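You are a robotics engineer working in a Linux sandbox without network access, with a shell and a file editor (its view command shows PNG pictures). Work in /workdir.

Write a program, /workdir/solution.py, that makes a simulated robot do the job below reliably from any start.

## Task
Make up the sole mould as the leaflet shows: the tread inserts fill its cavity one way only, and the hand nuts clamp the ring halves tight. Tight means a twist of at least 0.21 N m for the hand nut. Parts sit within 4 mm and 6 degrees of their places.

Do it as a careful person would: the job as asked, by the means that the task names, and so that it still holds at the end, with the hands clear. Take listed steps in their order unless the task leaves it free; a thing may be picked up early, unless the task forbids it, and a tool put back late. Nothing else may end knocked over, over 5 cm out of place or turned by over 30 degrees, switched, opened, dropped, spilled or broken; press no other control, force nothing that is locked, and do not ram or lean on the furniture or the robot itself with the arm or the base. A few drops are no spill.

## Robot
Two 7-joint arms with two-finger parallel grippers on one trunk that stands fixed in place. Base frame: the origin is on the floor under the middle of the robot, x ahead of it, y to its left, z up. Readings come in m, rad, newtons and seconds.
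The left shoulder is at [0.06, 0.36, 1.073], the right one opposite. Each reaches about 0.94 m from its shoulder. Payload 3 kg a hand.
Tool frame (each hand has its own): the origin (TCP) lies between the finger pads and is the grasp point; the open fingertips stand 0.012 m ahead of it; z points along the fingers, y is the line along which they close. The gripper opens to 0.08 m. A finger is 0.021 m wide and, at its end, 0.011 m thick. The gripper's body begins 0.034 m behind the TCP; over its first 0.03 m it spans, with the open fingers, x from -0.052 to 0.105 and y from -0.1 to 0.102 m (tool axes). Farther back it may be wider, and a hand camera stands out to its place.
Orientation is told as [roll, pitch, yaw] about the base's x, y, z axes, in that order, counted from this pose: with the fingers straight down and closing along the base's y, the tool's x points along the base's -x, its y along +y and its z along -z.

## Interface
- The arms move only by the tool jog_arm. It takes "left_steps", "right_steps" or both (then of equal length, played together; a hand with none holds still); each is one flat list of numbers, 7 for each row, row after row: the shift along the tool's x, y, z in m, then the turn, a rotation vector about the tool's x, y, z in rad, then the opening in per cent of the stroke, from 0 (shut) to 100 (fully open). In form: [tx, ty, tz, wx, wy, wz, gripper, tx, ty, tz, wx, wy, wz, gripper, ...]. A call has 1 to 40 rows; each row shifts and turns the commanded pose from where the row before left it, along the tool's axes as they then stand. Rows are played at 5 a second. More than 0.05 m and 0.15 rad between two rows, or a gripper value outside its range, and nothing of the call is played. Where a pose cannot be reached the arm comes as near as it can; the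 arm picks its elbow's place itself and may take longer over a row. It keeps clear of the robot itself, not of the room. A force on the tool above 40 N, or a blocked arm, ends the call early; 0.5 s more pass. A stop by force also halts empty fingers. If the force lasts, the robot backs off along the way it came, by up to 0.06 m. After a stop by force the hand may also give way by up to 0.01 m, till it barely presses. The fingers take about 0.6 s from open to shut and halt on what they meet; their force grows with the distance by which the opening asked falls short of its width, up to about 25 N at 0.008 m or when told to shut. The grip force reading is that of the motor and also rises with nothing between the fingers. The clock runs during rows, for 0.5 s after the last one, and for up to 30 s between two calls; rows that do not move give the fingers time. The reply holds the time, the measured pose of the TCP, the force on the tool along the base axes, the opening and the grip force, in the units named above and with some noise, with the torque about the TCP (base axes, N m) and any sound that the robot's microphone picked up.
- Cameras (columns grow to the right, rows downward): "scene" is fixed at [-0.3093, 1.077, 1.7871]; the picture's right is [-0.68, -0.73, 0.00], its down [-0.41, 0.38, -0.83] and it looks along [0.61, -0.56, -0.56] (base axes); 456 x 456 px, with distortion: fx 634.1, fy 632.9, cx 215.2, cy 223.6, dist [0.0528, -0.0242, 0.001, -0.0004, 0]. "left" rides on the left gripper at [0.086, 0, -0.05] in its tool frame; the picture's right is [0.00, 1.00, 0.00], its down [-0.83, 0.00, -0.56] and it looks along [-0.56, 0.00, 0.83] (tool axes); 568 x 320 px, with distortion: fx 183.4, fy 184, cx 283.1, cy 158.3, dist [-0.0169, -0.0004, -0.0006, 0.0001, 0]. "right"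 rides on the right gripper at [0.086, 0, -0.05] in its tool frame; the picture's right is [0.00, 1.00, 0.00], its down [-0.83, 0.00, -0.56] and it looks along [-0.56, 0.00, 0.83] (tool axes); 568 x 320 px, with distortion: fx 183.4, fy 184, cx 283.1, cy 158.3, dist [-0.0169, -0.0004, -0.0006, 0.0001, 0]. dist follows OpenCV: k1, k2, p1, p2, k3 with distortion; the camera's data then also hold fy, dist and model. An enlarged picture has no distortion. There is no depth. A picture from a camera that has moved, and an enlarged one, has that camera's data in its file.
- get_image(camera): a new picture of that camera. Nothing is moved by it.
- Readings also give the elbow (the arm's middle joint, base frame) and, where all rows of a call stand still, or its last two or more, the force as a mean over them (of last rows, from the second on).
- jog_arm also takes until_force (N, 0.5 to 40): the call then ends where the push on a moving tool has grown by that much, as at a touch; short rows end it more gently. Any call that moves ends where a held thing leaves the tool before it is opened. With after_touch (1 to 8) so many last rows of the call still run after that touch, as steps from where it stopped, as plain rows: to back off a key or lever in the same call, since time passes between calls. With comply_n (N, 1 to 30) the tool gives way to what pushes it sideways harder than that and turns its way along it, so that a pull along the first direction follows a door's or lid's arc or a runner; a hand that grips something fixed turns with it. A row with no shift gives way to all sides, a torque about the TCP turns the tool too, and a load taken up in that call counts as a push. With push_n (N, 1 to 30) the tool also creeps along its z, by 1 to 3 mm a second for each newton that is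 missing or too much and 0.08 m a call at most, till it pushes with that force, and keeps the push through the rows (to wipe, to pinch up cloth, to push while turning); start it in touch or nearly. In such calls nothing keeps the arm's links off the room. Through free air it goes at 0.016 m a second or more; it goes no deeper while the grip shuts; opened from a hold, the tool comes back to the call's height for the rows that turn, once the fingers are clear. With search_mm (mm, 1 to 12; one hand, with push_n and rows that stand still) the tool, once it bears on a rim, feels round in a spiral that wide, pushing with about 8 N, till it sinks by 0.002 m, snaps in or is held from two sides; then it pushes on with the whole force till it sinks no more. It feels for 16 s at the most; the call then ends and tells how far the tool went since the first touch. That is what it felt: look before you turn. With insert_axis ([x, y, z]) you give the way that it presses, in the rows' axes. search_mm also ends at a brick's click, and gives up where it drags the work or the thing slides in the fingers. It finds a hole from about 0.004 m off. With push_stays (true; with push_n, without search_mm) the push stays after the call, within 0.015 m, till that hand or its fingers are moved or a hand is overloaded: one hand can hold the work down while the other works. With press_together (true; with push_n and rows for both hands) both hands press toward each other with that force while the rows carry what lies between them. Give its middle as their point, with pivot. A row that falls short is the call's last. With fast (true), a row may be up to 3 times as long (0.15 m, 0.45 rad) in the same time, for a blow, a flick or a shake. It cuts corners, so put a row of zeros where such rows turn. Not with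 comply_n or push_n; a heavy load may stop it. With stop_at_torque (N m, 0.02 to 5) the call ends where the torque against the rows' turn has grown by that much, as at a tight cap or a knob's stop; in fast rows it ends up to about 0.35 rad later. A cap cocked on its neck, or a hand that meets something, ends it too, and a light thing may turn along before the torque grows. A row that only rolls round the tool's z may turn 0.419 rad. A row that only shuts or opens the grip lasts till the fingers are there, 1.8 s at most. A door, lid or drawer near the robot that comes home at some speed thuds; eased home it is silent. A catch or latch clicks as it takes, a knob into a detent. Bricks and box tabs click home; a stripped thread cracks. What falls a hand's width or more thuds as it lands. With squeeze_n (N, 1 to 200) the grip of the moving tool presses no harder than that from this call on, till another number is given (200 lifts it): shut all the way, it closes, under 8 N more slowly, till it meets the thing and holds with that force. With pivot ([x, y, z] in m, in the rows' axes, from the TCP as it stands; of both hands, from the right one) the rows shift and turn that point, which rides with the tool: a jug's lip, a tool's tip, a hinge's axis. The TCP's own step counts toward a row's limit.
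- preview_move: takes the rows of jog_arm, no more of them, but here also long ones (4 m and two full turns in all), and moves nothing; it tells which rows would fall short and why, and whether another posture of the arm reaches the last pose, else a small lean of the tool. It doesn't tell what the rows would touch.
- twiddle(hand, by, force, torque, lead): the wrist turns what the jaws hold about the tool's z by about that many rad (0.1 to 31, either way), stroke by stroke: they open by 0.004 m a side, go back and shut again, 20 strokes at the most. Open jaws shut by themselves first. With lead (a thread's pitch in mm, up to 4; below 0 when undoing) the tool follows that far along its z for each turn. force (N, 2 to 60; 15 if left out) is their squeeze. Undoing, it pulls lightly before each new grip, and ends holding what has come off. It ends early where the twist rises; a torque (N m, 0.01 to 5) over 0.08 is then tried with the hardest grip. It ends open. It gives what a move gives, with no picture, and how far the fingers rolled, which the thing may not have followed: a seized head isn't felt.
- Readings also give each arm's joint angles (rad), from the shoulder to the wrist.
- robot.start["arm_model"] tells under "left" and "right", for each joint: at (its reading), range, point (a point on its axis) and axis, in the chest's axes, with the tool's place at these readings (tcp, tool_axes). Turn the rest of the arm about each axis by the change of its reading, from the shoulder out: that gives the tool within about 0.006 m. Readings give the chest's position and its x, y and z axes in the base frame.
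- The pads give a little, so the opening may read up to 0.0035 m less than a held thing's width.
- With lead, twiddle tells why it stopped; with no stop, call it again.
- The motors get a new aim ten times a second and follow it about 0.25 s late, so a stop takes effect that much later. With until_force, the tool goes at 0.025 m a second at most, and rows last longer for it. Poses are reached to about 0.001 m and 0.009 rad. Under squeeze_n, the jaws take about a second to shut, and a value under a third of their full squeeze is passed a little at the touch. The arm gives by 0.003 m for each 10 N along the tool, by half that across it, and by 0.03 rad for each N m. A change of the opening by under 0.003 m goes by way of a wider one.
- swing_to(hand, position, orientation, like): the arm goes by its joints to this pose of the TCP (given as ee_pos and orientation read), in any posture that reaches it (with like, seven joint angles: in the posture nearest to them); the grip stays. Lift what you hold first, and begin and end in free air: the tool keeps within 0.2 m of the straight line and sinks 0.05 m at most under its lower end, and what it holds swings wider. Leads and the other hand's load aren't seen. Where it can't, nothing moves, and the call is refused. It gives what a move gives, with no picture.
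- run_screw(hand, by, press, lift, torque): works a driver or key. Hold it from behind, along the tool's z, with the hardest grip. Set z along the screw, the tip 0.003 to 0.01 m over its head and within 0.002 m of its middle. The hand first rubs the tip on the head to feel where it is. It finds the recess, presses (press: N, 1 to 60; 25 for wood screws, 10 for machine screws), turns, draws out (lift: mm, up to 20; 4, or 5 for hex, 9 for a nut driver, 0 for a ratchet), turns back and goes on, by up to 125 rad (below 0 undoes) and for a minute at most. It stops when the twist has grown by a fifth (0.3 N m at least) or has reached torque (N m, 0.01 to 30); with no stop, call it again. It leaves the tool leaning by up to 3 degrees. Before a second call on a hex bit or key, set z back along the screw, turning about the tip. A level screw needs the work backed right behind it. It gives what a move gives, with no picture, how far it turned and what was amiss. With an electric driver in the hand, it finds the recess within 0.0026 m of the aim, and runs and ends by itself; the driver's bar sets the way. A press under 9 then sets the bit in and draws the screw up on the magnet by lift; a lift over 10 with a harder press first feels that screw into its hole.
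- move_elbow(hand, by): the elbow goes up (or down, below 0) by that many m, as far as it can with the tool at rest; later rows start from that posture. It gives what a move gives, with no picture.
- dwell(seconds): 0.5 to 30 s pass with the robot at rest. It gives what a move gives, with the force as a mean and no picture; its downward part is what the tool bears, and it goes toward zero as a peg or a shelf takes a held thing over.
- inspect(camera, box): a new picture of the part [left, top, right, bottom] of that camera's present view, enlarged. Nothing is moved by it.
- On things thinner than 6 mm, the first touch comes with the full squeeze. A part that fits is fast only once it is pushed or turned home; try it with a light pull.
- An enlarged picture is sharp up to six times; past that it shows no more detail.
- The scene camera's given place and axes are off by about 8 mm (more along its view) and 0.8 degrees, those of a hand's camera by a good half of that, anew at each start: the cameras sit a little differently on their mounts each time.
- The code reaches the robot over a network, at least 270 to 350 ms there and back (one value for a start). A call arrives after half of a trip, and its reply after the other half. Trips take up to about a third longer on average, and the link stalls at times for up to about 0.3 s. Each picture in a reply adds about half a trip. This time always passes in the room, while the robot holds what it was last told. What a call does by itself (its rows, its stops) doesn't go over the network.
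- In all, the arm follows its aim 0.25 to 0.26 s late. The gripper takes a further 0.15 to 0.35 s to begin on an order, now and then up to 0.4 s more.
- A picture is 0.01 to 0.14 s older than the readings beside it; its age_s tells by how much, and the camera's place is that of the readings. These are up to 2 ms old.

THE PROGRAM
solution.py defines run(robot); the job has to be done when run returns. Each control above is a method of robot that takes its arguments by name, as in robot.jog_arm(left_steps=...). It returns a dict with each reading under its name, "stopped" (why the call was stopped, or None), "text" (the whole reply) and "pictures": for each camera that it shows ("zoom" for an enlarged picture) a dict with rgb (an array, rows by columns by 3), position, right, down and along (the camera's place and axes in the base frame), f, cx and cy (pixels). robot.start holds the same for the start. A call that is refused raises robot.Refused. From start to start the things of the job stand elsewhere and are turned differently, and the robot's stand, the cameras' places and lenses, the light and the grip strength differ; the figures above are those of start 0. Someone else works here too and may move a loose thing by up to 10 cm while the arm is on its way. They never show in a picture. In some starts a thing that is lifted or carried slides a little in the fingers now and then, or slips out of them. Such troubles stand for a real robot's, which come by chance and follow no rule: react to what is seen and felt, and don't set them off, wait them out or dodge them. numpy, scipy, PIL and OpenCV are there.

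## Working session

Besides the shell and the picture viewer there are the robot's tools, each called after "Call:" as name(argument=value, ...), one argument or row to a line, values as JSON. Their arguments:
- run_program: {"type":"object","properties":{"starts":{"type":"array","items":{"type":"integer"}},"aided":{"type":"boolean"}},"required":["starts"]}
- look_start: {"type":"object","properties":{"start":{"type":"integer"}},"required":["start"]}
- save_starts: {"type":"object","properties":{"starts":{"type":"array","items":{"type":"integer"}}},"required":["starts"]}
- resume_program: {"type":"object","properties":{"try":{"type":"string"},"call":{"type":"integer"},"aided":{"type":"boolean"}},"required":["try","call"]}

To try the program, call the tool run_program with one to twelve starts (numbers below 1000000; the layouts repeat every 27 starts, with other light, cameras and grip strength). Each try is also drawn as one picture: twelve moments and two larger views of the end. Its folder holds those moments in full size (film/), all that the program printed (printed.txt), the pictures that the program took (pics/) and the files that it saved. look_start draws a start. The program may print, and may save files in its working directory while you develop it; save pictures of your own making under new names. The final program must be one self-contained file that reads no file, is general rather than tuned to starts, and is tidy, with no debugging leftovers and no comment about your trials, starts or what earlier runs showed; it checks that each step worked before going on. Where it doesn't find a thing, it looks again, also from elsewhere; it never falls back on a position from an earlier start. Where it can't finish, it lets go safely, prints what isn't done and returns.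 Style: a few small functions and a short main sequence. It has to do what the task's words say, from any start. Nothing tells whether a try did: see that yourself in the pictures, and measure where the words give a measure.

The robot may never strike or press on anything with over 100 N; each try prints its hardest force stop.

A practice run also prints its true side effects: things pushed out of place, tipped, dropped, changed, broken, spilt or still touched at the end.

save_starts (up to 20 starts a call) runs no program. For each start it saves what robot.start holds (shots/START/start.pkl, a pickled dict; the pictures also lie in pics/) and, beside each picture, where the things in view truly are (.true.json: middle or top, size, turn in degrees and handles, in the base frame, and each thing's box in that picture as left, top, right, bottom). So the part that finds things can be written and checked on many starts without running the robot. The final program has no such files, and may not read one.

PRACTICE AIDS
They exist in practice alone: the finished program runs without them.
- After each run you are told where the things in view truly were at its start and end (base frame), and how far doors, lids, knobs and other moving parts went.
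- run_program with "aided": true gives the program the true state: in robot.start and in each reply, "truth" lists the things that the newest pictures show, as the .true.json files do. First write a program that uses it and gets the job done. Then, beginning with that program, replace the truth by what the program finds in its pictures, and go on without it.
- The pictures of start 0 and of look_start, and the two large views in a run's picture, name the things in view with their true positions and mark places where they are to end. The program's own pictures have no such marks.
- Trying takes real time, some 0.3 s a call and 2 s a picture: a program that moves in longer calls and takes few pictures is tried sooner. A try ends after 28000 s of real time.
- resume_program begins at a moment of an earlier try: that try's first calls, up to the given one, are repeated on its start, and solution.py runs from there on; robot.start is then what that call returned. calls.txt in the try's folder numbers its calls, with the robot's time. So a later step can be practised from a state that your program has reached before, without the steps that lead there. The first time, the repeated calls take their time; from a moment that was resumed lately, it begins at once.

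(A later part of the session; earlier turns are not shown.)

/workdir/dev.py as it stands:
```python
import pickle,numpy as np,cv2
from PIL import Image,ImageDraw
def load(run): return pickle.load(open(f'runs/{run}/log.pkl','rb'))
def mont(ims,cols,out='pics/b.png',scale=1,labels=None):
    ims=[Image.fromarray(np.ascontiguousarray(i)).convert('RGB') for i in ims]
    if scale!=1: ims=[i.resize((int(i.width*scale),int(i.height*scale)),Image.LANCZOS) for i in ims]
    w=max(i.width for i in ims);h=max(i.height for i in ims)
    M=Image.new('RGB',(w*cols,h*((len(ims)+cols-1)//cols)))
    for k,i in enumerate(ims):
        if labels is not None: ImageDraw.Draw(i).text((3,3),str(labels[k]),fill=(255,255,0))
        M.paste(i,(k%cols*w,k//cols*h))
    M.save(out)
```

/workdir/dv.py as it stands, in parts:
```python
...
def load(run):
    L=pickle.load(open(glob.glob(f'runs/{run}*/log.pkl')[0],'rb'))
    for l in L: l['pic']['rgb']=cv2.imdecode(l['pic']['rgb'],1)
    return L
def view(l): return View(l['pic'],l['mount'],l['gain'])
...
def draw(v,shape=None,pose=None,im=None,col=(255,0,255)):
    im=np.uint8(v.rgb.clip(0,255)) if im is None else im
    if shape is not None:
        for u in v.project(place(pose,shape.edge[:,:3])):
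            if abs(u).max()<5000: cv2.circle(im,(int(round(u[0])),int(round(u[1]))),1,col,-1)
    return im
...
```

```bash
cd /workdir && cat src/f_handling.py; cat tail.py; cat x4.py; cat ed.py; cat dv.py
```

```text
# ---------------------------------------------------------------- handling

TRIES = 8
HOVER = 0.055
LEANS = np.arange(0, 0.65, 0.1)
TIGHT = 0.3                                         # N m, with a margin over the 0.21 asked for
PITCH = 1.25                                        # of the studs' thread, in mm


def grip_on(part, yaw, lean):
    """The hand's pose in the part's frame. A leaning hand stands back and a little higher."""
    back = 0.01 * np.sin(lean)
    return np.r_[back * np.cos(yaw), back * np.sin(yaw), part.height + 0.4 * back, 0, lean, yaw]


def askew(part, grip):
    """How far the closing fingers will turn an insert to make it square with them."""
    return wrap((grip[5] - part.yaws[0]) * part.sides) / part.sides if part in INSERTS else 0


def hindrance(arm, part, pose, grip):
    """How far a grip on a part in this pose is out of reach or runs a finger into something."""
    hand = compose(pose, grip)
    tips = place(hand, np.c_[box(0.026, part.width + 0.044), np.full(4, -0.0135)])
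    overlap = np.minimum(inside_mould(arm, tips), MOULD_TOP - 0.008 - tips[:, 2])
    failed = sum(apart(hand, other) < 0.012 and abs(np.sin(hand[5] - other[5])) < 0.35
                 for other in arm.blocked)
    return arm.shortfall(hand) + max(overlap.max(), 0) + 0.005 * failed


def direct_grip(arm, part, pose, seat):
    """The plainest grip that serves both here and at the seat, and how far it falls short."""
    def cost(grip):
        return hindrance(arm, part, pose, grip) + arm.shortfall(compose(seat, grip))
    stances = [(lean, 0) for lean in (LEANS[:2] if part in INSERTS else LEANS)]
    if part in RINGS:
        stances += [(lean, way * off) for lean in (0.6, 0.7) for off in (0.15, 0.3, 0.4)
                    for way in (1, -1)]
    best = min((grip_on(part, yaw + off, lean) for lean, off in stances for yaw in part.yaws),
               key=cost)
    return best, cost(best)


def any_grip(arm, part, pose):
    """The handiest grip that gets an insert from where it lies."""
    def cost(grip):
        return 100 * hindrance(arm, part, pose, grip) + grip[4] + 3 * abs(askew(part, grip))
    return min((grip_on(part, yaw, lean) for lean in LEANS for yaw in np.arange(24) * PI / 12),
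               key=cost)


def approach(arm, part, pose, grip):
    """Hover over a part and make sure that it is still there. Tell its pose as seen from there."""
    if arm.wound_up():
        arm.park()
    arm.opening, arm.grip = part.width + 0.014, grip
    if not arm.travel(compose(pose, raised(grip, HOVER))):
        raise Trouble('it is out of reach')
    if not part.seat:
        return pose
    seen, share = locate([arm.look(pose, radius(part))], part, pose)
    if share < 0.4:
        raise Trouble('it is no longer where it was seen')
    return seen if pose[2] == BENCH else pose


def pick(arm, part, pose, grip):
    """Grip a part and lift it. Tell the pose from which the hand took it."""
    pose = approach(arm, part, pose, grip)
    hand = compose(pose, grip)
    arm.go(compose(pose, raised(grip, 0.026)))
    if arm.feel(-0.026 * turn(pose)[:, 2], 2):
        arm.go(raised(arm.pose, MM))
    if arm.pose[2] > hand[2] + 0.008:
        arm.blocked.append(hand)
        raise Trouble('the fingers came down on something')
    before = arm.pose[:3]
    arm.set_fingers(0)
    if abs(arm.width - part.width) > 0.003:
        raise Trouble('the fingers did not close on it')
    off, closing = (before + arm.pose[:3]) / 2 - hand[:3], turn(hand)[:, 1]
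    hand[:3] += off - closing * (off @ closing)
    pose = compose(pose, upright((0, 0, 0), askew(part, grip)))
    arm.holding, arm.grip = True, compose(inverse(pose), hand)
    arm.go(raised(arm.pose, 0.02), 0.005)
    return pose


def check_grip(arm, part):
    """See how a ring half really lies in the fingers."""
    view = arm.look(arm.pose, 0.2)
    pose, share = locate([view], part, compose(arm.pose, inverse(arm.grip)),
                         (0.006, 0.006, 0.006, 0.2, 0.04, 0.2), 6000, range(6))
    if share > 0.5:
        arm.grip = compose(inverse(pose), arm.pose)


def lower(arm, part, seat):
    """Lower the held part into a seat, feeling for the way in. Tell whether it went in."""
    if not arm.travel(raised(compose(seat, arm.grip), part.depth + 0.025)):
        return False
    if part in RINGS:
        check_grip(arm, part)
    hand = compose(seat, arm.grip)
    arm.line_up(raised(hand, part.depth + 0.006))
    arm.feel(-UP * (part.depth + 0.01), 5)
    for options in (dict(comply_n=1), dict(search_mm=3)):
        if arm.pose[2] > hand[2] + 0.0028:
            arm.press(14, **options)
    return arm.pose[2] < hand[2] + 0.005 and apart(arm.pose, hand) < 0.012


def slide(arm, goal):
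    """Slide the held insert over the cavity's floor to a pose, as far as there is room."""
    line = [arm.pose[:2]]
    arm.go(raised(arm.pose, MM))
    line.append(arm.pose[:2])
    arm.feel(np.r_[compose(goal, arm.grip)[:2] - np.mean(line, axis=0), 0], 4)


def let_go(arm):
    """Open the fingers a little and lift them clear."""
    arm.set_fingers(max(arm.opening, arm.width + 0.006))
    arm.go(raised(arm.pose, HOVER))


def set_down(arm):
    """Lower what the hand may hold until it rests on something, and let go."""
    if arm.holding:
        arm.feel(UP * (BENCH + 0.012 - arm.pose[2]), 3)
    let_go(arm)


def set_aside(arm, part, pose, seat):
    """Move an insert to a free spot, and turn it so that one grip takes it on to its seat."""
    def cost(goal):
        hand = arm.unwound(compose(goal, arm.grip))
        short = arm.shortfall(hand) + direct_grip(arm, part, goal, seat)[1]
        return 100 * short + abs(hand[5] - arm.pose[5])
    spot = free_spot(arm)
    pick(arm, part, pose, any_grip(arm, part, pose))
    goal = min((upright(spot, yaw) for yaw in np.arange(24) * PI / 12), key=cost)
    arm.travel(raised(compose(goal, arm.grip), 0.015))
    set_down(arm)
    return goal


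def twist(arm, way=1, squeeze=15):
    """Run the nut between the fingers down, or off. Tell whether it came tight."""
    for _ in range(6):
        stop = arm.read(arm.robot.twiddle(hand=arm.side, by=31 * way, lead=PITCH * way,
                                          force=squeeze, torque=TIGHT if way > 0 else 3 * TIGHT))
        if stop:
            break
    arm.opening, arm.holding = arm.width, False
    return 'rose to the torque' in stop


def reach_nut(arm, stud):
    """Feel for a nut on the stud and put the fingers round it. Tell how high its top is, if any."""
    arm.opening = 0.014
    arm.travel(raised(compose(stud, grip_on(NUT, PI, 0)), 0.025))
    arm.feel(-UP * 0.035, 3)
    top = arm.pose[2] - 0.012
    if top > stud[2] + 0.004:
        arm.go(raised(arm.pose, 0.005))
        arm.set_fingers(NUT.width + 0.014)
        arm.feel(UP * (top + MM - arm.pose[2]), 3)
        return top


def fastened(arm, stud):
    """Whether a nut is down on the stud and tight. One that stays high is run off and on again."""
    for attempt in range(4):
        top = reach_nut(arm, stud)
        if top is None:
            return False
        down = top < stud[2] + 0.016
        if attempt and not down:
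            twist(arm, -1, 60)
        tight = twist(arm, 1, 60 if down else 15)
        let_go(arm)
        if down and tight:
            return True
    raise Unfinished('a hand nut would not go down and come tight')


def bring(arm, part, pose, seat):
    """Take a part from its pose to its seat."""
    pose = pick(arm, part, pose, direct_grip(arm, part, pose, seat)[0])
    if not lower(arm, part, compose(seat, upright(part.free)) if part in INSERTS else seat):
        if lower(arm, part, pose):
            let_go(arm)
        raise Trouble('it did not go in')
    if part in INSERTS:
        slide(arm, compose(seat, upright(-0.2 * part.free)))
    if part is NUT:
        twist(arm)
    let_go(arm)


def way_back(arm, source):
    """Poses on the way that the hand has come, where a part may have left it."""
    way = np.r_[source[:2] - arm.pose[:2], 0, 0, 0, 0]
    length = np.linalg.norm(way) + 1e-6
    last = upright((*arm.pose[:2], 0.763), arm.pose[5] - arm.grip[5])
    return [last + way * back / length for back in (0, 0.06, 0.12) if back < length + 0.03]


def put(arm, part, seat, zone):
    """Put a part in its seat and check it. After any trouble, look for it anew and try again."""
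    trail = []
    for _ in range(TRIES):
        pose = find(arm, part, zone, trail)
        if pose is not None:
            try:
                if part in INSERTS and direct_grip(arm, part, pose, seat)[1] > 0:
                    pose = set_aside(arm, part, pose, seat)
                bring(arm, part, pose, seat)
            except Trouble as trouble:
                print(f'{part.name}: {trouble}')
                set_down(arm)
            trail = way_back(arm, pose)
        if fastened(arm, seat) if part is NUT else sits(arm, part, seat):
            return
    raise Unfinished(f'the {part.name} ' + ('was not found' if pose is None else 'did not go in'))


def plug_seat(arm):
    """The hole in the waist insert, as it lies now."""
    seat = on_mould(arm, WAIST.seat)
    arm.aim(seat, 0.17)
    pose, share = locate([arm.look(seat)], WAIST, seat)
    if share < 0.4:
        raise Unfinished('the waist insert is not in its seat')
    return compose(pose, upright(np.multiply(PLUG_HOLE, MM)))


def run(robot):
    left, right = Arm(robot, 'left'), Arm(robot, 'right')
    try:
        left.park()
        find_mould(right)
        right.park()
        find_mould(left)
        for part in INSERTS:
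            put(left, part, on_mould(left, part.seat), LEFT)
        left.park()
        put(right, PLUG, plug_seat(right), RIGHT)
        for foot in PILLAR_HOLES:
            put(right, PILLAR, on_mould(right, foot), RIGHT)
        right.park()
        put(left, BLUE_RING, on_mould(left, BLUE_RING.seat), FAR_LEFT)
        left.park()
        put(right, RED_RING, on_mould(right, RED_RING.seat), FAR_RIGHT)
        for stud in STUDS:
            put(right, NUT, on_mould(right, stud), RIGHT)
        right.park()
    except Unfinished as reason:
        print('Not done:', reason)


# ================================================================ development logging
import pickle as _pk, time as _time, traceback as _tb, os as _os
np.set_printoptions(precision=1, suppress=True, linewidth=220)
_JOINTS = []
_LOG, _CTX, _T = [], ['start'], dict(t=0, n=0, truth=[])
_KEY={(0.044,0.059):'heel tip insert',(0.044,0.06):'heel insert',(0.058,0.072):'waist insert',(0.042,0.041):'near ball insert',(0.035,0.043):'far ball insert',(0.036,0.044):'near tread insert',(0.044,0.04):'far tread insert',(0.045,0.041):'near toe insert',(0.04,0.033):'far toe insert',(0.29,0.087):'blue ring half',(0.29,0.076):'red ring half',(0.014,0.014):'size plug'}
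def _say(*a):
    with open('trace.txt', 'a') as f: print('%4d %5.0f' % (_T['n'], _T['t']), *a, file=f)
class _Proxy:
    def __init__(s, r): s._r = r; s.start = r.start; s.Refused = r.Refused
    def __getattr__(s, name):
        f = getattr(s._r, name)
        def call(**k):
            r = f(**k); _T['n'] += 1; _T['t'] = r.get('time_s', _T['t']); _T['last'] = r if 'left_joint angles' in r else _T.get('last')
            if name == 'swing_to': _say('   SWING', np.round(r[k['hand'] + '_joint angles'], 2).tolist())
            if 'left_joint angles' in r: _JOINTS.append((_T['n'], r['left_joint angles'], r['right_joint angles'], r['left_ee_pos'], r['right_ee_pos'], r['left_contact_force'], r['right_contact_force'], r['left_gripper_width'], r['right_gripper_width'], r['left_ft_torque'], r['right_ft_torque']))
            if r.get('truth'): _T['truth'] = r['truth']
            for l in r['text'].split('\n'):
                if name not in ('get_image', 'inspect') and l.strip() and not l.startswith(('left_', 'right_', 'time_s', 'chest', 'stops so far', 'strokes')) and 'joints allow' not in l and 'as much as was asked' not in l: _say('   !!', l[:170])
            if name in ('get_image', 'inspect'):
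                pic = dict(list(r['pictures'].values())[0]); pic['rgb'] = cv2.imencode('.png', pic['rgb'])[1]
                _LOG.append(dict(n=_T['n'], tag=' > '.join(_CTX[1:]), side=k['camera'], pic=pic, truth=r.get('truth')))
            return r
        return call
def _f(p): return 'None' if p is None else '(%.1f %.1f %.1f | %.1f %.1f %.1f)' % (*(p[:3] * 1e3), *np.degrees(p[3:]))
def _trace(name, show=None):
    f = globals()[name]
    def g(*a, **k):
        part = next((x for x in a if isinstance(x, Part)), None)
        _CTX.append(name + (':' + part.name if part else ''))
        try:
            r = f(*a, **k)
            if show: _say('  ' * len(_CTX) + _CTX[-1], show(r, *a))
            return r
        except Trouble as e:
            if not getattr(e, 'said', 0): e.said = 1; _T['slip'] = 'slipped' in str(e); _say('  ' * len(_CTX) + _CTX[-1], 'TROUBLE', e, _f(a[0].pose), 'w %.1f' % (a[0].width * 1e3))
            raise
        finally: _CTX.pop()
    globals()[name] = g
def _truth(part):
    return [(t['centre'], t['yaw'], t['tilt']) for t in _T['truth'] if _KEY.get(tuple(t['size'][:2]), t['name']) == part.name]
_locate = locate
def locate(views, shape, pose, *a, **k):
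    r = _locate(views, shape, pose, *a, **k)
    _LOG[-1].setdefault('fits', []).append((getattr(shape, 'name', shape.colour), pose.copy(), r[0].copy(), r[1]))
    if not _CTX[-1].startswith(('examine_plate', 'look_near')): _say('  ' * len(_CTX) + '  locate', getattr(shape, 'name', ''), _f(np.r_[r[0][:3] - pose[:3], wrap(r[0][3:] - pose[3:])]), 'q %.2f' % r[1])
    return r
_look = Arm.look
def look(s, *a, **k):
    v = _look(s, *a, **k); _LOG[-1].update(pose=s.pose.copy(), mount=s.mount.copy(), mould=s.mould, gain=balance(s.whole['rgb']), width=s.width); return v
Arm.look = look
for _n in ('feel', 'press'):
    def _mk(n):
        f = getattr(Arm, n)
        def g(s, *a, **k):
            r = f(s, *a, **k)
            if _CTX[-1].startswith('lower'): _say('  ' * len(_CTX) + '  ' + n, k, (s.pose[:3] - _T['hand'][:3]) * 1e3, 'F', np.array(_T['last'][s.side + '_contact_force']))
            return r
        return g
    setattr(Arm, _n, _mk(_n))
_lower = lower
def lower(arm, part, seat): _T['hand'] = compose(seat, arm.grip); return _lower(arm, part, seat)
_cg = check_grip
def check_grip(arm, part):
    old = arm.grip; seat = compose(_T['hand'], inverse(old)); _cg(arm, part); _T['hand'] = compose(seat, arm.grip)
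_set_down = set_down
def set_down(arm):
    _set_down(arm)
    if _CTX[-1].startswith('put') and _T.get('slip'):
        _T['slip'] = None; _CTX.append('slip'); p = np.r_[arm.pose[:2], 0.76]
        stereo(arm, p, 0.08); arm.aim(p, 0.25); arm.look()
        _say('   SLIP', [(t['name'], t['centre'], t['yaw'], t['tilt']) for t in _T['truth'] if t['tilt'] or apart(t['centre'], p) < 0.07]); _CTX.pop()
_trace('find_mould', lambda r, arm: _f(arm.mould) + ' mount ' + str(arm.mount * 1e3))
_trace('find', lambda r, arm, part, *a: _f(r) + ' ' + str(_truth(part) if part is not PILLAR else ''))
_trace('examine_plate', lambda r, *a: ' '.join('%.2f' % x[3] for x in _LOG[-1].get('fits', [])))
_trace('examine_peg'); _trace('free_spot', lambda r, *a: r * 1e3)
_trace('pick', lambda r, arm, part, pose, grip: 'grip ' + _f(arm.grip) + ' short %.1f w %.1f askew %.2f' % ((arm.grip[2] - grip[2]) * 1e3, arm.width * 1e3, askew(part, grip)))
_trace('lower'); _trace('set_aside', lambda r, *a: _f(r))
_trace('sits', lambda r, arm, part, seat: str(r) + ' ' + str(_truth(part) if part is not PILLAR else ''))
_trace('twist', lambda r, arm, *a: str(r) + _f(arm.pose)); _trace('reach_nut', lambda r, arm, *a: str(r) + _f(arm.pose)); _trace('fastened', lambda r, *a: r); _trace('check_grip'); _trace('slide', lambda r, arm, goal: (arm.pose[:3] - compose(goal, arm.grip)[:3]) * 1e3); _trace('look_near', lambda r, arm, part, *a: _f(r) + ' ' + str(_truth(part))); _trace('plug_seat', lambda r, arm: _f(r)); _trace('bring'); _trace('put', lambda *a: 'DONE')
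_put = put
_find = find
def find(arm, part, zone, last):
    r = _find(arm, part, zone, last); _T['lost'] = _T.get('lost', 0) + 1 if r is None else 0
    if _T['lost'] >= 2: _T['lost'] = 0; raise Unfinished('lost twice ' + part.name)
    return r
def put(*a):
    try: _put(*a)
    except Unfinished as e: _say('   SKIPPED', e); print('SKIPPED', e)
_run = run
def run(robot):
    try: _run(_Proxy(robot))
    except BaseException: _say(_tb.format_exc()); raise
    finally: _pk.dump(_LOG, open('log.pkl', 'wb')); _pk.dump(_JOINTS, open('joints.pkl', 'wb'))

def overview(arm, tag):
    _CTX.append(tag); arm.opening = 0.08
    for y in (-0.25, 0.0):
        p = np.array([0.72, y, BENCH]); arm.aim(p, 0.28, 0.35); arm.look(); arm.look(np.array([0.70, y, 0.76]), 0.12)
    _CTX.pop()
def _run(robot):
    left, right = Arm(robot, 'left'), Arm(robot, 'right')
    rng = np.random.default_rng(int(abs(robot.start['right_ee_pos'][0] * 1e4 + robot.start['pictures']['right']['f'] * 1e3)))
    left.park(); find_mould(right); right.park(); find_mould(left)
    for part in INSERTS: put(left, part, on_mould(left, part.seat), LEFT)
    left.park(); _say('INSERTS DONE')
    arm = right
    jobs = [(PLUG, plug_seat(right))] + [(PILLAR, on_mould(arm, f)) for f in PILLAR_HOLES] + [(NUT, on_mould(arm, s)) for s in STUDS[:1]]
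    for k, (part, seat) in enumerate(jobs):
      try:
        overview(arm, 'before%d' % k)
        old = {tuple(t['centre']) for t in _T['truth']}
        pose = find(arm, part, RIGHT, [])
        pick(arm, part, pose, direct_grip(arm, part, pose, seat)[0])
        arm.go(raised(arm.pose, CLEAR - arm.pose[2]))
        goal = compose(seat, arm.grip); goal[2] = CLEAR
        step = rng.choice([0.025, 0.01]); f = rng.uniform(0, 1)
        path = arm.line_to(goal, step); n = int(f * len(path)); path = path[max(0, n - 25):n + int(0.08 / step)]
        if n > 25: arm.go(path[0]); n = 25
        axes = tool_axes(path); back = np.swapaxes(axes[:-1], 1, 2)
        rows = np.c_[(back @ np.diff(path[:, :3], axis=0)[..., None])[..., 0], Rotation.from_matrix(back @ axes[1:]).as_rotvec(), np.zeros(len(path) - 1)]
        rows[min(max(n - 2, 0), len(rows) - 1):, 6] = (part.width + 0.004) / 0.0008
        arm.read(robot.jog_arm(right_steps=rows.ravel().tolist())); arm.holding = False
        arm.set_fingers(0.08); robot.dwell(seconds=2)
        overview(arm, 'after%d' % k)
        new = [t for t in _T['truth'] if not any(np.linalg.norm(np.subtract(t['centre'], o)) < 0.003 for o in old) and t['name'] == part.name]
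        _say('DROP', k, part.name, 'step', step, 'at', path[min(n, len(path) - 1)][:3] * 1e3, [(t['centre'], t['yaw'], t['tilt']) for t in new])
        if new and new[0]['centre'][2] > 0.7:
            c = np.array(new[0]['centre']); _CTX.append('close%d' % k); stereo(arm, c, 0.04); arm.aim(c, 0.14); arm.look(c, 0.03); _CTX.pop()
      except Exception: _say(_tb.format_exc())
    right.park()
A,B,C,D,E,F=['src/'+n+'.py' for n in ('a_geometry','b_parts','c_vision','d_arm','e_finding','f_handling')];T='tail.py'
def sub(f,a,b):
    s=open(f).read(); assert s.count(a)==1,(f,a,s.count(a)); open(f,'w').write(s.replace(a,b))
def func(f,name,new):
    """replace a top-level function (or method, if name starts with spaces)"""
    import re
    s=open(f).read(); ind=name[:len(name)-len(name.lstrip())]
    m=re.search(r'^'+ind+'def '+name.strip()+r'\(.*?\n(?=\n*(?:'+(ind+r'def |' if ind else '')+r'\S|\Z))',s,re.S|re.M); assert m,name
    open(f,'w').write(s[:m.start()]+new.lstrip('\n')+s[m.end():])
import sys,time,glob,pickle
exec(open('final.py').read())
from dev import mont
np.set_printoptions(precision=2,suppress=True,linewidth=200)
def load(run):
    L=pickle.load(open(glob.glob(f'runs/{run}*/log.pkl')[0],'rb'))
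    for l in L: l['pic']['rgb']=cv2.imdecode(l['pic']['rgb'],1)
    return L
def view(l): return View(l['pic'],l['mount'],l['gain'])
SH={p.name:p for p in INSERTS+[BLUE_RING,RED_RING,PLUG,PILLAR,NUT]}
def draw(v,shape=None,pose=None,im=None,col=(255,0,255)):
    im=np.uint8(v.rgb.clip(0,255)) if im is None else im
    if shape is not None:
        for u in v.project(place(pose,shape.edge[:,:3])):
            if abs(u).max()<5000: cv2.circle(im,(int(round(u[0])),int(round(u[1]))),1,col,-1)
    return im
def show(L,cols=3,scale=1):
    ims=[]
    for l in L:
        v=view(l); im=draw(v)
        for n,p0,p,q in l.get('fits',[])[:1]:
            if n in SH: draw(v,SH[n],p,im)
        ims.append(im)
    mont(ims,cols,scale=scale,labels=['%d %s %s'%(l['n'],l['tag'][-70:],' '.join('%.2f'%f[3] for f in l.get('fits',[]))) for l in L])
KEY={(0.044,0.059):0,(0.044,0.06):1,(0.058,0.072):2,(0.042,0.041):8,(0.035,0.043):7,(0.036,0.044):6,(0.044,0.04):5,(0.045,0.041):4,(0.04,0.033):3,(0.29,0.087):9,(0.29,0.076):10,(0.014,0.014):11}
CEN=[(-99,1.4),(-62.7,.3),(-17.5,-1.4),(101.2,23.6),(99.7,-9.2),(63.1,23.8),(63.5,-14.4),(25.6,20.4),(25.4,-18),(0,-32),(0,37.7)]
PARTS=INSERTS+[BLUE_RING,RED_RING,PLUG]
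def true_pose(l,i):
    for t in l['truth'] or []:
        if KEY.get(tuple(t['size'][:2]))==i:
            p=upright([*t['centre'][:2],t['centre'][2]-t['size'][2]/2],np.radians(t['yaw']))
            if abs(p[2]-0.74)<0.002: p[2]=0.74
            if i<11: p[:3]=place(p,np.r_[np.subtract(PARTS[i].seat[:2],CEN[i]),0]*MM)
            return p
if __name__=='__main__':
    L=load(sys.argv[1]); a,b=int(sys.argv[2]),int(sys.argv[3]); pat=sys.argv[4] if len(sys.argv)>4 else ''
    import re
    S=[l for l in L if a<=l['n']<=b and re.search(pat,l['tag'])][:24]; show(S,3 if len(S)<=12 else 4,1 if len(S)<=12 else 0.8)
```

```bash
cd /workdir && grep -n "INSERTS DONE" -A45 runs/030_start7/trace.txt | cut -c1-220; grep -h DROP runs/030_start*/trace.txt | cut -c1-200
```

```text
94: 408   738 INSERTS DONE
95- 411   744       locate waist insert (0.6 0.3 0.0 | 0.0 0.0 -0.8) q 0.71
96- 411   744     plug_seat (690.3 29.6 760.0 | 0.0 0.0 -90.8)
97- 428   766         locate size plug (-6.7 0.7 0.0 | 0.0 0.0 0.0) q 0.75
98- 428   766     find:size plug (639.1 -312.7 756.0 | 0.0 0.0 -88.6) [([0.638, -0.314, 0.767], -88.0, 0)]
99- 433   780     pick:size plug TROUBLE the fingers did not close on it (638.9 -314.4 781.7 | 0.2 0.1 91.6) w 0.0
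100- 433   780 Traceback (most recent call last):
101-  File "solution.py", line 1125, in _run
102-    pick(arm, part, pose, direct_grip(arm, part, pose, seat)[0])
103-    ~~~~^^^^^^^^^^^^^^^^^^^^^^^^^^^^^^^^^^^^^^^^^^^^^^^^^^^^^^^^
104-  File "solution.py", line 1043, in g
105-    r = f(*a, **k)
106-  File "solution.py", line 829, in pick
107-    raise Trouble('the fingers did not close on it')
108-<run_path>.Trouble: the fingers did not close on it
109-
110- 445   796       locate  (-2.2 1.0 0.0 | 0.0 0.0 0.1) q 0.94
111- 448   800         locate guide pillar (-1.4 0.6 0.0 | 0.0 0.0 0.0) q 1.00
112- 448   800     find:guide pillar (697.3 -247.7 744.0 | 0.0 0.0 -89.9) 
113- 454   814     pick:guide pillar grip (0.4 -2.0 35.6 | 0.0 17.2 -78.5) short 0.4 w 8.6 askew 0.00
114- 466   831 DROP 1 guide pillar step 0.01 at [ 704.1 -186.9  846.2] [([0.677, -0.215, 0.745], 63.0, 90)]
115- 487   857       locate  (-2.1 0.7 0.0 | 0.0 0.0 0.2) q 0.91
116- 490   861         locate guide pillar (-5.4 2.5 0.0 | 0.0 0.0 0.0) q 0.00
117- 493   863         locate guide pillar (1.6 0.3 0.0 | 0.0 0.0 0.0) q 0.98
118- 493   863     find:guide pillar (699.6 -291.8 744.0 | 0.0 0.0 -89.8) 
119- 499   878     pick:guide pillar grip (-0.4 2.1 29.3 | 0.0 0.0 -78.5) short -4.7 w 8.9 askew 0.00
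120- 511   899 DROP 2 guide pillar step 0.01 at [667.7 -86.1 844.8] [([0.684, -0.081, 0.775], -102.0, 90)]
121- 531   924       locate  (-2.6 1.0 0.0 | 0.0 0.0 0.0) q 0.94
122- 534   928         locate guide pillar (-7.5 1.6 0.0 | 0.0 0.0 0.0) q 0.00
123- 537   930         locate guide pillar (-3.4 5.6 0.0 | 0.0 0.0 0.0) q 0.00
124- 540   933         locate guide pillar (-0.1 2.1 0.0 | 0.0 0.0 0.0) q 1.00
125- 540   933     find:guide pillar (698.1 -335.6 744.0 | 0.0 0.0 -90.0) 
126- 546   947     pick:guide pillar grip (-0.5 2.6 32.9 | 0.0 0.0 -78.5) short -1.1 w 8.9 askew 0.00
127- 558   964 DROP 3 guide pillar step 0.025 at [ 735.8 -194.7  845.4] [([0.728, -0.199, 0.745], -179.0, 90)]
128- 579   989       locate  (-2.2 1.0 0.0 | 0.0 0.0 0.1) q 0.94
129- 582   994         locate guide pillar (6.4 -2.5 0.0 | 0.0 0.0 0.0) q 0.00
130- 585   996         locate guide pillar (-6.9 -2.0 0.0 | 0.0 0.0 0.0) q 0.00
131- 588   999         locate guide pillar (-5.4 -4.7 0.0 | 0.0 0.0 0.0) q 0.00
132- 591  1002         locate guide pillar (0.7 -0.0 0.0 | 0.0 0.0 0.0) q 1.00
133- 591  1002     find:guide pillar (698.8 -380.3 744.0 | 0.0 0.0 -89.9) 
134- 598  1017     pick:guide pillar grip (-0.3 1.2 31.1 | 0.0 0.0 -78.5) short -2.9 w 9.0 askew 0.00
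135- 610  1032 DROP 4 guide pillar step 0.025 at [ 694.3 -356.9  846.6] [([0.799, -0.236, 0.745], -44.0, 90)]
136- 634  1062         locate hand nut (0.2 -1.1 0.0 | 0.0 0.0 0.0) q 0.85
137- 634  1062     find:hand nut (647.9 -359.2 756.0 | 0.0 0.0 -90.0) []
138- 639  1073     pick:hand nut TROUBLE the fingers came down on something (647.6 -362.1 789.0 | 0.1 -0.2 90.1) w 42.8
139- 639  1073 Traceback (most recent call last):
 528  1073 DROP 0 size plug step 0.025 at [685.2   3.8 844.8] [([0.737, 0.008, 0.777], -83.0, 90)]
 569  1140 DROP 1 guide pillar step 0.025 at [733.4  29.9 845.2] [([0.748, -0.017, 0.775], 2.0, 90)]
 613  1207 DROP 2 guide pillar step 0.01 at [ 690.8 -252.8  844.6] [([0.692, -0.26, 0.775], -90.0, 0)]
 660  1276 DROP 3 guide pillar step 0.025 at [ 715.2 -267.3  844.9] [([0.71, -0.285, 0.775], -90.0, 0)]
 710  1348 DROP 4 guide pillar step 0.01 at [ 695.2 -380.6  846.7] [([0.695, -0.369, 0.775], -90.0, 0)]
 444   843 DROP 0 size plug step 0.01 at [681.5 -50.7 844.8] [([0.689, -0.019, 0.776], -87.0, 90)]
 485   910 DROP 1 guide pillar step 0.025 at [743.   99.  845.1] [([0.726, 0.082, 0.775], -144.0, 90)]
 529   980 DROP 2 guide pillar step 0.01 at [ 674.7 -147.9  844. ] [([0.681, -0.132, 0.775], -17.0, 90)]
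 576  1048 DROP 3 guide pillar step 0.025 at [ 717.  -267.5  845.7] [([0.719, -0.263, 0.761], -11.0, 90)]
 627  1121 DROP 4 guide pillar step 0.025 at [ 687.2 -336.5  845.1] [([0.716, -0.381, 0.761], -150.0, 90)]
 669  1189 DROP 5 hand nut step 0.025 at [ 704.4 -125.7  844.3] []
 585  1304 DROP 0 size plug step 0.01 at [ 671.1 -108.8  844.7] [([0.67, -0.112, 0.781], -89.0, 0)]
 626  1368 DROP 1 guide pillar step 0.025 at [718.1 -86.6 844.9] [([0.703, -0.072, 0.772], -149.0, 116)]
 670  1434 DROP 2 guide pillar step 0.01 at [ 693.2 -263.   845.6] [([0.694, -0.269, 0.775], -90.0, 0)]
 717  1507 DROP 3 guide pillar step 0.01 at [ 747.3 -144.4  845. ] [([0.741, -0.159, 0.789], -90.0, 0)]
 767  1584 DROP 4 guide pillar step 0.01 at [ 651.3 -210.3  844.5] [([0.653, -0.222, 0.759], -91.0, 0)]
 809  1650 DROP 5 hand nut step 0.01 at [ 648.1 -238.6  845.1] []
 515   943 DROP 0 size plug step 0.01 at [679.2 -48.  845.2] [([0.683, -0.039, 0.776], -24.0, 90)]
 556  1009 DROP 1 guide pillar step 0.025 at [742.9 101.3 845. ] [([0.738, 0.115, 0.775], -173.0, 90)]
 600  1077 DROP 2 guide pillar step 0.01 at [ 672.9 -147.   845.7] [([0.681, -0.128, 0.775], -14.0, 90)]
 647  1142 DROP 3 guide pillar step 0.025 at [ 714.4 -267.8  844.5] [([0.707, -0.296, 0.775], -90.0, 0)]
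 691  1204 DROP 4 guide pillar step 0.025 at [ 686.4 -253.2  845.5] [([0.696, -0.265, 0.775], -89.0, 0)]
 732  1268 DROP 5 hand nut step 0.025 at [696.8 -87.6 844.5] []
 488   947 DROP 0 size plug step 0.01 at [ 661.  -270.5  845.5] [([0.665, -0.185, 0.747], -4.0, 90)]
 530  1012 DROP 1 guide pillar step 0.025 at [ 702.3 -154.8  846.1] [([0.733, -0.177, 0.745], -88.0, 90)]
 575  1084 DROP 2 guide pillar step 0.025 at [638.9  77.2 844.7] [([0.642, 0.061, 0.789], -91.0, 0)]
 622  1154 DROP 3 guide pillar step 0.01 at [ 700.3 -327.6  845.4] [([0.701, -0.327, 0.775], -90.0, 0)]
 672  1231 DROP 4 guide pillar step 0.01 at [ 633.2 -143.3  845. ] [([0.655, -0.139, 0.775], -32.0, 90)]
 713  1298 DROP 5 hand nut step 0.025 at [707.6 -98.4 844.8] []
 466   831 DROP 1 guide pillar step 0.01 at [ 704.1 -186.9  846.2] [([0.677, -0.215, 0.745], 63.0, 90)]
 511   899 DROP 2 guide pillar step 0.01 at [667.7 -86.1 844.8] [([0.684, -0.081, 0.775], -102.0, 90)]
 558   964 DROP 3 guide pillar step 0.025 at [ 735.8 -194.7  845.4] [([0.728, -0.199, 0.745], -179.0, 90)]
 610  1032 DROP 4 guide pillar step 0.025 at [ 694.3 -356.9  846.6] [([0.799, -0.236, 0.745], -44.0, 90)]
```

```bash
cd /workdir && cat > q1.py <<'EOF'
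from dv import *
L=load('030_start7')
for l in L:
    if 405<=l['n']<=450:
        print(l['n'],l['tag'],[(t['centre'],t['yaw'],t['tilt']) for t in l['truth'] or [] if 'plug' in t['name']])
J=pickle.load(open('runs/030_start7/joints.pkl','rb'))
for j in J:
    if 424<=j[0]<=436: print(j[0],np.array(j[4])*1e3,j[6],j[8])
EOF
python3 q1.py; cat runs/030_start7/calls.txt | sed -n 426,436p | cut -c1-200; ls runs/030_start7; grep -i "moved\|pushed\|someone" -r runs/030_start7/*.txt | head
```

```text
405 put:near ball insert > sits:near ball insert [([0.638, -0.314, 0.767], -88.0, 0)]
411 plug_seat [([0.638, -0.314, 0.767], -88.0, 0)]
414 before0 [([0.638, -0.314, 0.767], -88.0, 0)]
415 before0 [([0.638, -0.314, 0.767], -88.0, 0)]
418 before0 [([0.638, -0.314, 0.767], -88.0, 0)]
419 before0 [([0.638, -0.314, 0.767], -88.0, 0)]
422 find:size plug [([0.638, -0.314, 0.767], -88.0, 0)]
425 find:size plug [([0.638, -0.314, 0.767], -88.0, 0)]
428 find:size plug > examine_peg:size plug [([0.638, -0.314, 0.767], -88.0, 0)]
437 before1 [([0.68, -0.348, 0.767], -86.0, 0)]
438 before1 [([0.68, -0.348, 0.767], -86.0, 0)]
441 before1 [([0.68, -0.348, 0.767], -86.0, 0)]
442 before1 [([0.68, -0.348, 0.767], -86.0, 0)]
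445 find:guide pillar [([0.68, -0.348, 0.767], -86.0, 0)]
448 find:guide pillar > examine_peg:guide pillar [([0.68, -0.348, 0.767], -86.0, 0)]
424 [ 751.9 -279.9  917.7] [0.4, 0.5, 0.1] 0.08
426 [ 569.8 -318.6  853.3] [-0.1, -0.3, 0.8] 0.08
427 [ 572.7 -311.6  850.6] [-0.1, 0.0, -0.1] 0.08
429 [ 640.1 -311.4  844.4] [1.0, -0.7, -0.3] 0.0271
430 [ 638.3 -312.1  837.2] [0.4, 0.2, 0.1] 0.0271
431 [ 640.1 -312.5  809.4] [-0.7, -0.7, -0.9] 0.0271
432 [ 638.8 -314.4  781.7] [0.4, 0.5, -0.1] 0.0271
433 [ 638.9 -314.4  781.7] [0.7, -0.4, -0.4] 0.0
434 [ 640.  -313.7  841. ] [-1.3, -0.3, -1.0] 0.0798
435 [ 653.1 -250.2  946.9] [-1.4, -0.5, 0.6] 0.0798
436 [ 657.  -250.1  943.2] [-0.1, 0.1, 0.4] 0.0798
426 764.9 s jog_arm
427 765.9 s jog_arm
428 766.3 s inspect
429 769.8 s jog_arm
430 770.9 s jog_arm
431 772.1 s jog_arm
432 778.4 s jog_arm
433 779.8 s jog_arm
434 781.2 s jog_arm
435 784.7 s jog_arm
436 785.7 s jog_arm
calls.txt
film
film.png
joints.pkl
log.pkl
pics
printed.txt
solution.py
trace.txt
```

```bash
cd /workdir && cat dev.py | head -40; cat > q2.py <<'EOF'
from dv import *
import re
ims=[];lab=[]
for r in ['15','16','17','18','19']:
    L=load('030_start'+r)
    S=[l for l in L if l['tag']=='after5']
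    for l in S[1::2]:
        ims.append(draw(view(l))); lab.append(r+' '+l['tag'])
print(ims[0].shape)
mont(ims,2,scale=1,labels=lab)
EOF
python3 q2.py
```

```text
import pickle,numpy as np,cv2
from PIL import Image,ImageDraw
def load(run): return pickle.load(open(f'runs/{run}/log.pkl','rb'))
def mont(ims,cols,out='pics/b.png',scale=1,labels=None):
    ims=[Image.fromarray(np.ascontiguousarray(i)).convert('RGB') for i in ims]
    if scale!=1: ims=[i.resize((int(i.width*scale),int(i.height*scale)),Image.LANCZOS) for i in ims]
    w=max(i.width for i in ims);h=max(i.height for i in ims)
    M=Image.new('RGB',(w*cols,h*((len(ims)+cols-1)//cols)))
    for k,i in enumerate(ims):
        if labels is not None: ImageDraw.Draw(i).text((3,3),str(labels[k]),fill=(255,255,0))
        M.paste(i,(k%cols*w,k//cols*h))
    M.save(out)
(319, 568, 3)
```

View /workdir/pics/b.png

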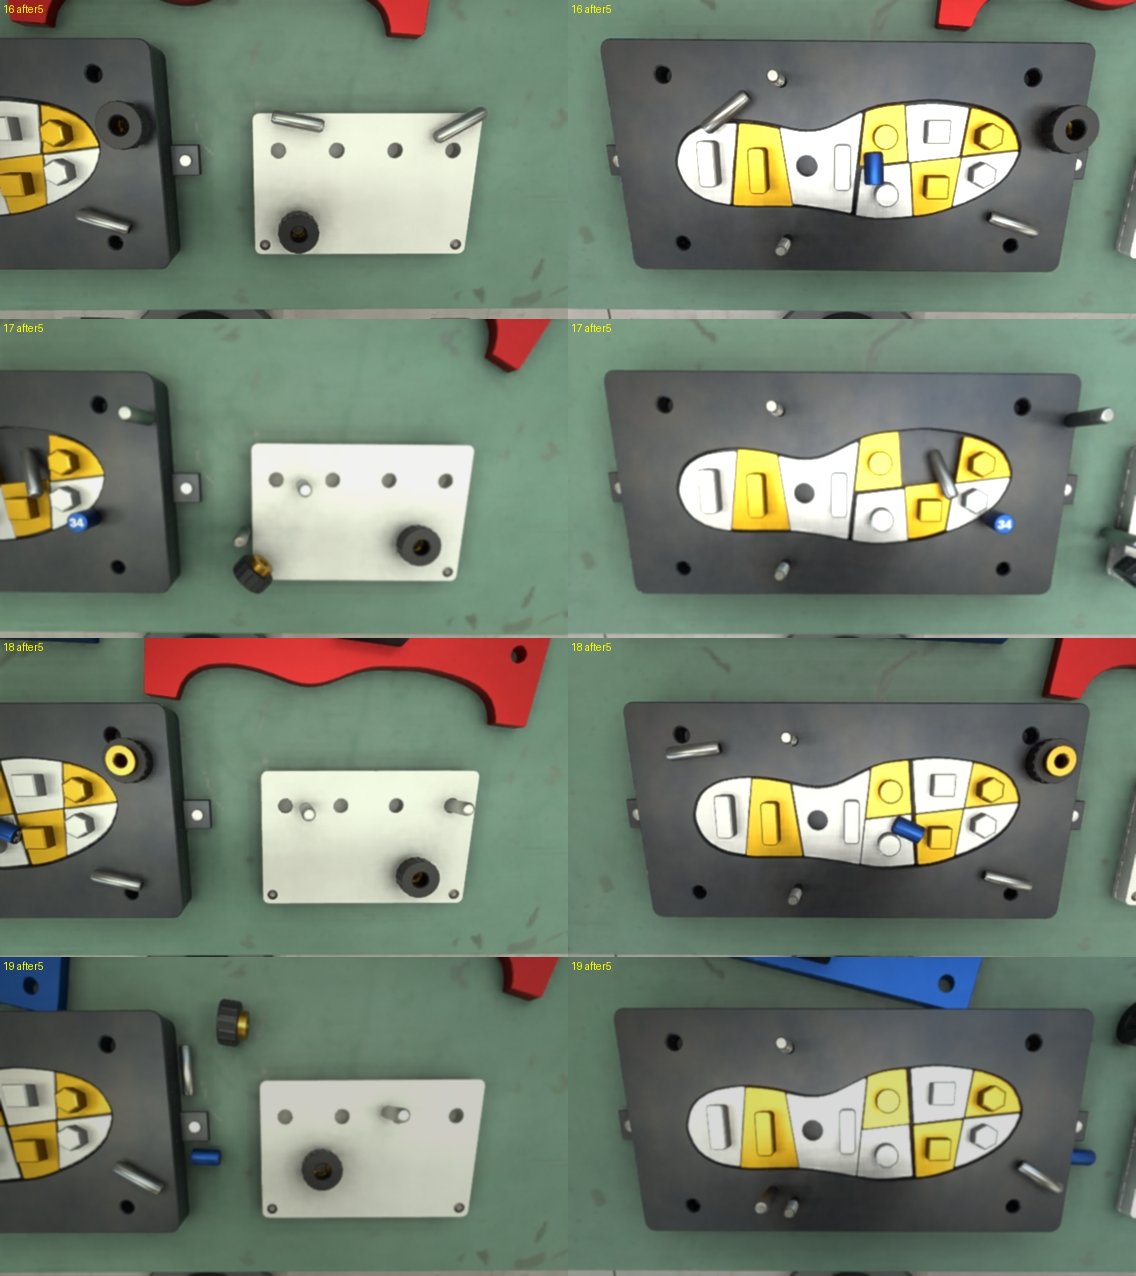

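```bash
cd /workdir && grep -H "slipped" runs/0*/trace.txt | cut -c1-200; echo; grep -H "SLIP" runs/0*/trace.txt | cut -c1-260; ls runs | tr '\n' ' '
```

```text
runs/023_start3/trace.txt:  78   135         lower TROUBLE it slipped out of the fingers (692.2 96.6 811.0 | -0.2 -0.1 0.1) w 0.3
runs/027_start12/trace.txt: 267   512         lower:near toe insert TROUBLE it slipped out of the fingers (711.7 347.6 845.1 | -0.1 0.1 -60.8) w 0.0
runs/027_start12/trace.txt: 421   808         pick:far ball insert TROUBLE it slipped out of the fingers (700.2 322.0 782.6 | 0.3 0.2 -14.8) w 0.1
runs/027_start12/trace.txt: 960  1884         lower:red ring half TROUBLE it slipped out of the fingers (790.2 -106.9 850.4 | 0.3 11.6 180.9) w 0.0
runs/027_start12/trace.txt:1104  2175         lower:hand nut TROUBLE it slipped out of the fingers (749.9 49.4 846.7 | 0.5 0.4 90.1) w 0.0
runs/027_start7/trace.txt: 295   535         pick:far tread insert TROUBLE it slipped out of the fingers (808.2 270.0 780.4 | 0.1 -0.1 -202.3) w 0.0
runs/027_start7/trace.txt: 329   608         lower:far tread insert TROUBLE it slipped out of the fingers (765.2 112.1 845.7 | 0.5 -0.5 -146.3) w 0.2
runs/027_start9/trace.txt: 154   295         lower:waist insert TROUBLE it slipped out of the fingers (677.9 136.6 845.0 | 0.1 0.1 1.9) w 0.0
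runs/027_start9/trace.txt: 745  1392         pick:red ring half TROUBLE it slipped out of the fingers (895.9 -278.8 789.7 | -0.2 22.9 160.0) w 0.0
runs/030_start15/trace.txt:  93   176         lower:heel tip insert TROUBLE it slipped out of the fingers (692.9 95.0 812.3 | 0.1 0.0 -0.2) w 0.1

runs/027_start12/trace.txt: 278   526    SLIP [('toe insert', [0.708, 0.348, 0.75], -150.0, 0)]
runs/027_start12/trace.txt: 433   825    SLIP [('ball insert', [0.7, 0.321, 0.75], -13.0, 0)]
runs/027_start12/trace.txt: 971  1897    SLIP [('guide pillar', [0.75, -0.125, 0.773], -90.0, 0), ('ring half', [0.608, 0.002, 0.785], 6.0, 11)]
runs/027_start12/trace.txt:1115  2188    SLIP [('heel insert', [0.69, 0.064, 0.77], -90.0, 0), ('waist insert', [0.69, 0.02, 0.77], -90.0, 0), ('size plug', [0.689, 0.03, 0.771], -91.0, 0), ('guide pillar', [0.751, 0.125, 0.773], -83.0, 3), ('ring half', [0.26
runs/027_start7/trace.txt: 307   552    SLIP [('tread insert', [0.805, 0.272, 0.75], 163.0, 0)]
runs/027_start7/trace.txt: 340   621    SLIP []
runs/027_start9/trace.txt: 165   311    SLIP [('heel tip insert', [0.691, 0.1, 0.77], -90.0, 0)]
runs/027_start9/trace.txt: 756  1405    SLIP [('guide pillar', [0.63, 0.125, 0.773], -90.0, 3), ('guide pillar', [0.63, -0.125, 0.773], -91.0, 3), ('ring half', [0.884, -0.257, 0.755], -110.0, 0)]
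runs/030_start15/trace.txt: 104   193    SLIP [('heel tip insert', [0.69, 0.096, 0.77], -91.0, 0)]
002_start1 003_start1 004_start1 005_start1 006_start1 007_start1 008_start1 009_start1 010_start1 011_start1 012_start1 013_start1 014_start1 015_start1 016_start1 017_start0 017_start2 017_start3 017_start4 018_start0 018_start3 018_start4 018_start5 018_start6 019_start0 020_start0 020_start3 020_start4 020_start5 021_start1 022_start1 023_start1 023_start3 024_start1 024_start2 024_start4 024_start5 024_start6 025_start1 026_start1 027_start10 027_start11 027_start12 027_start13 027_start14 027_start2 027_start3 027_start7 027_start8 027_start9 028_start11 028_start2 029_start2 030_start15 030_start16 030_start17 030_start18 030_start19 030_start7 
```

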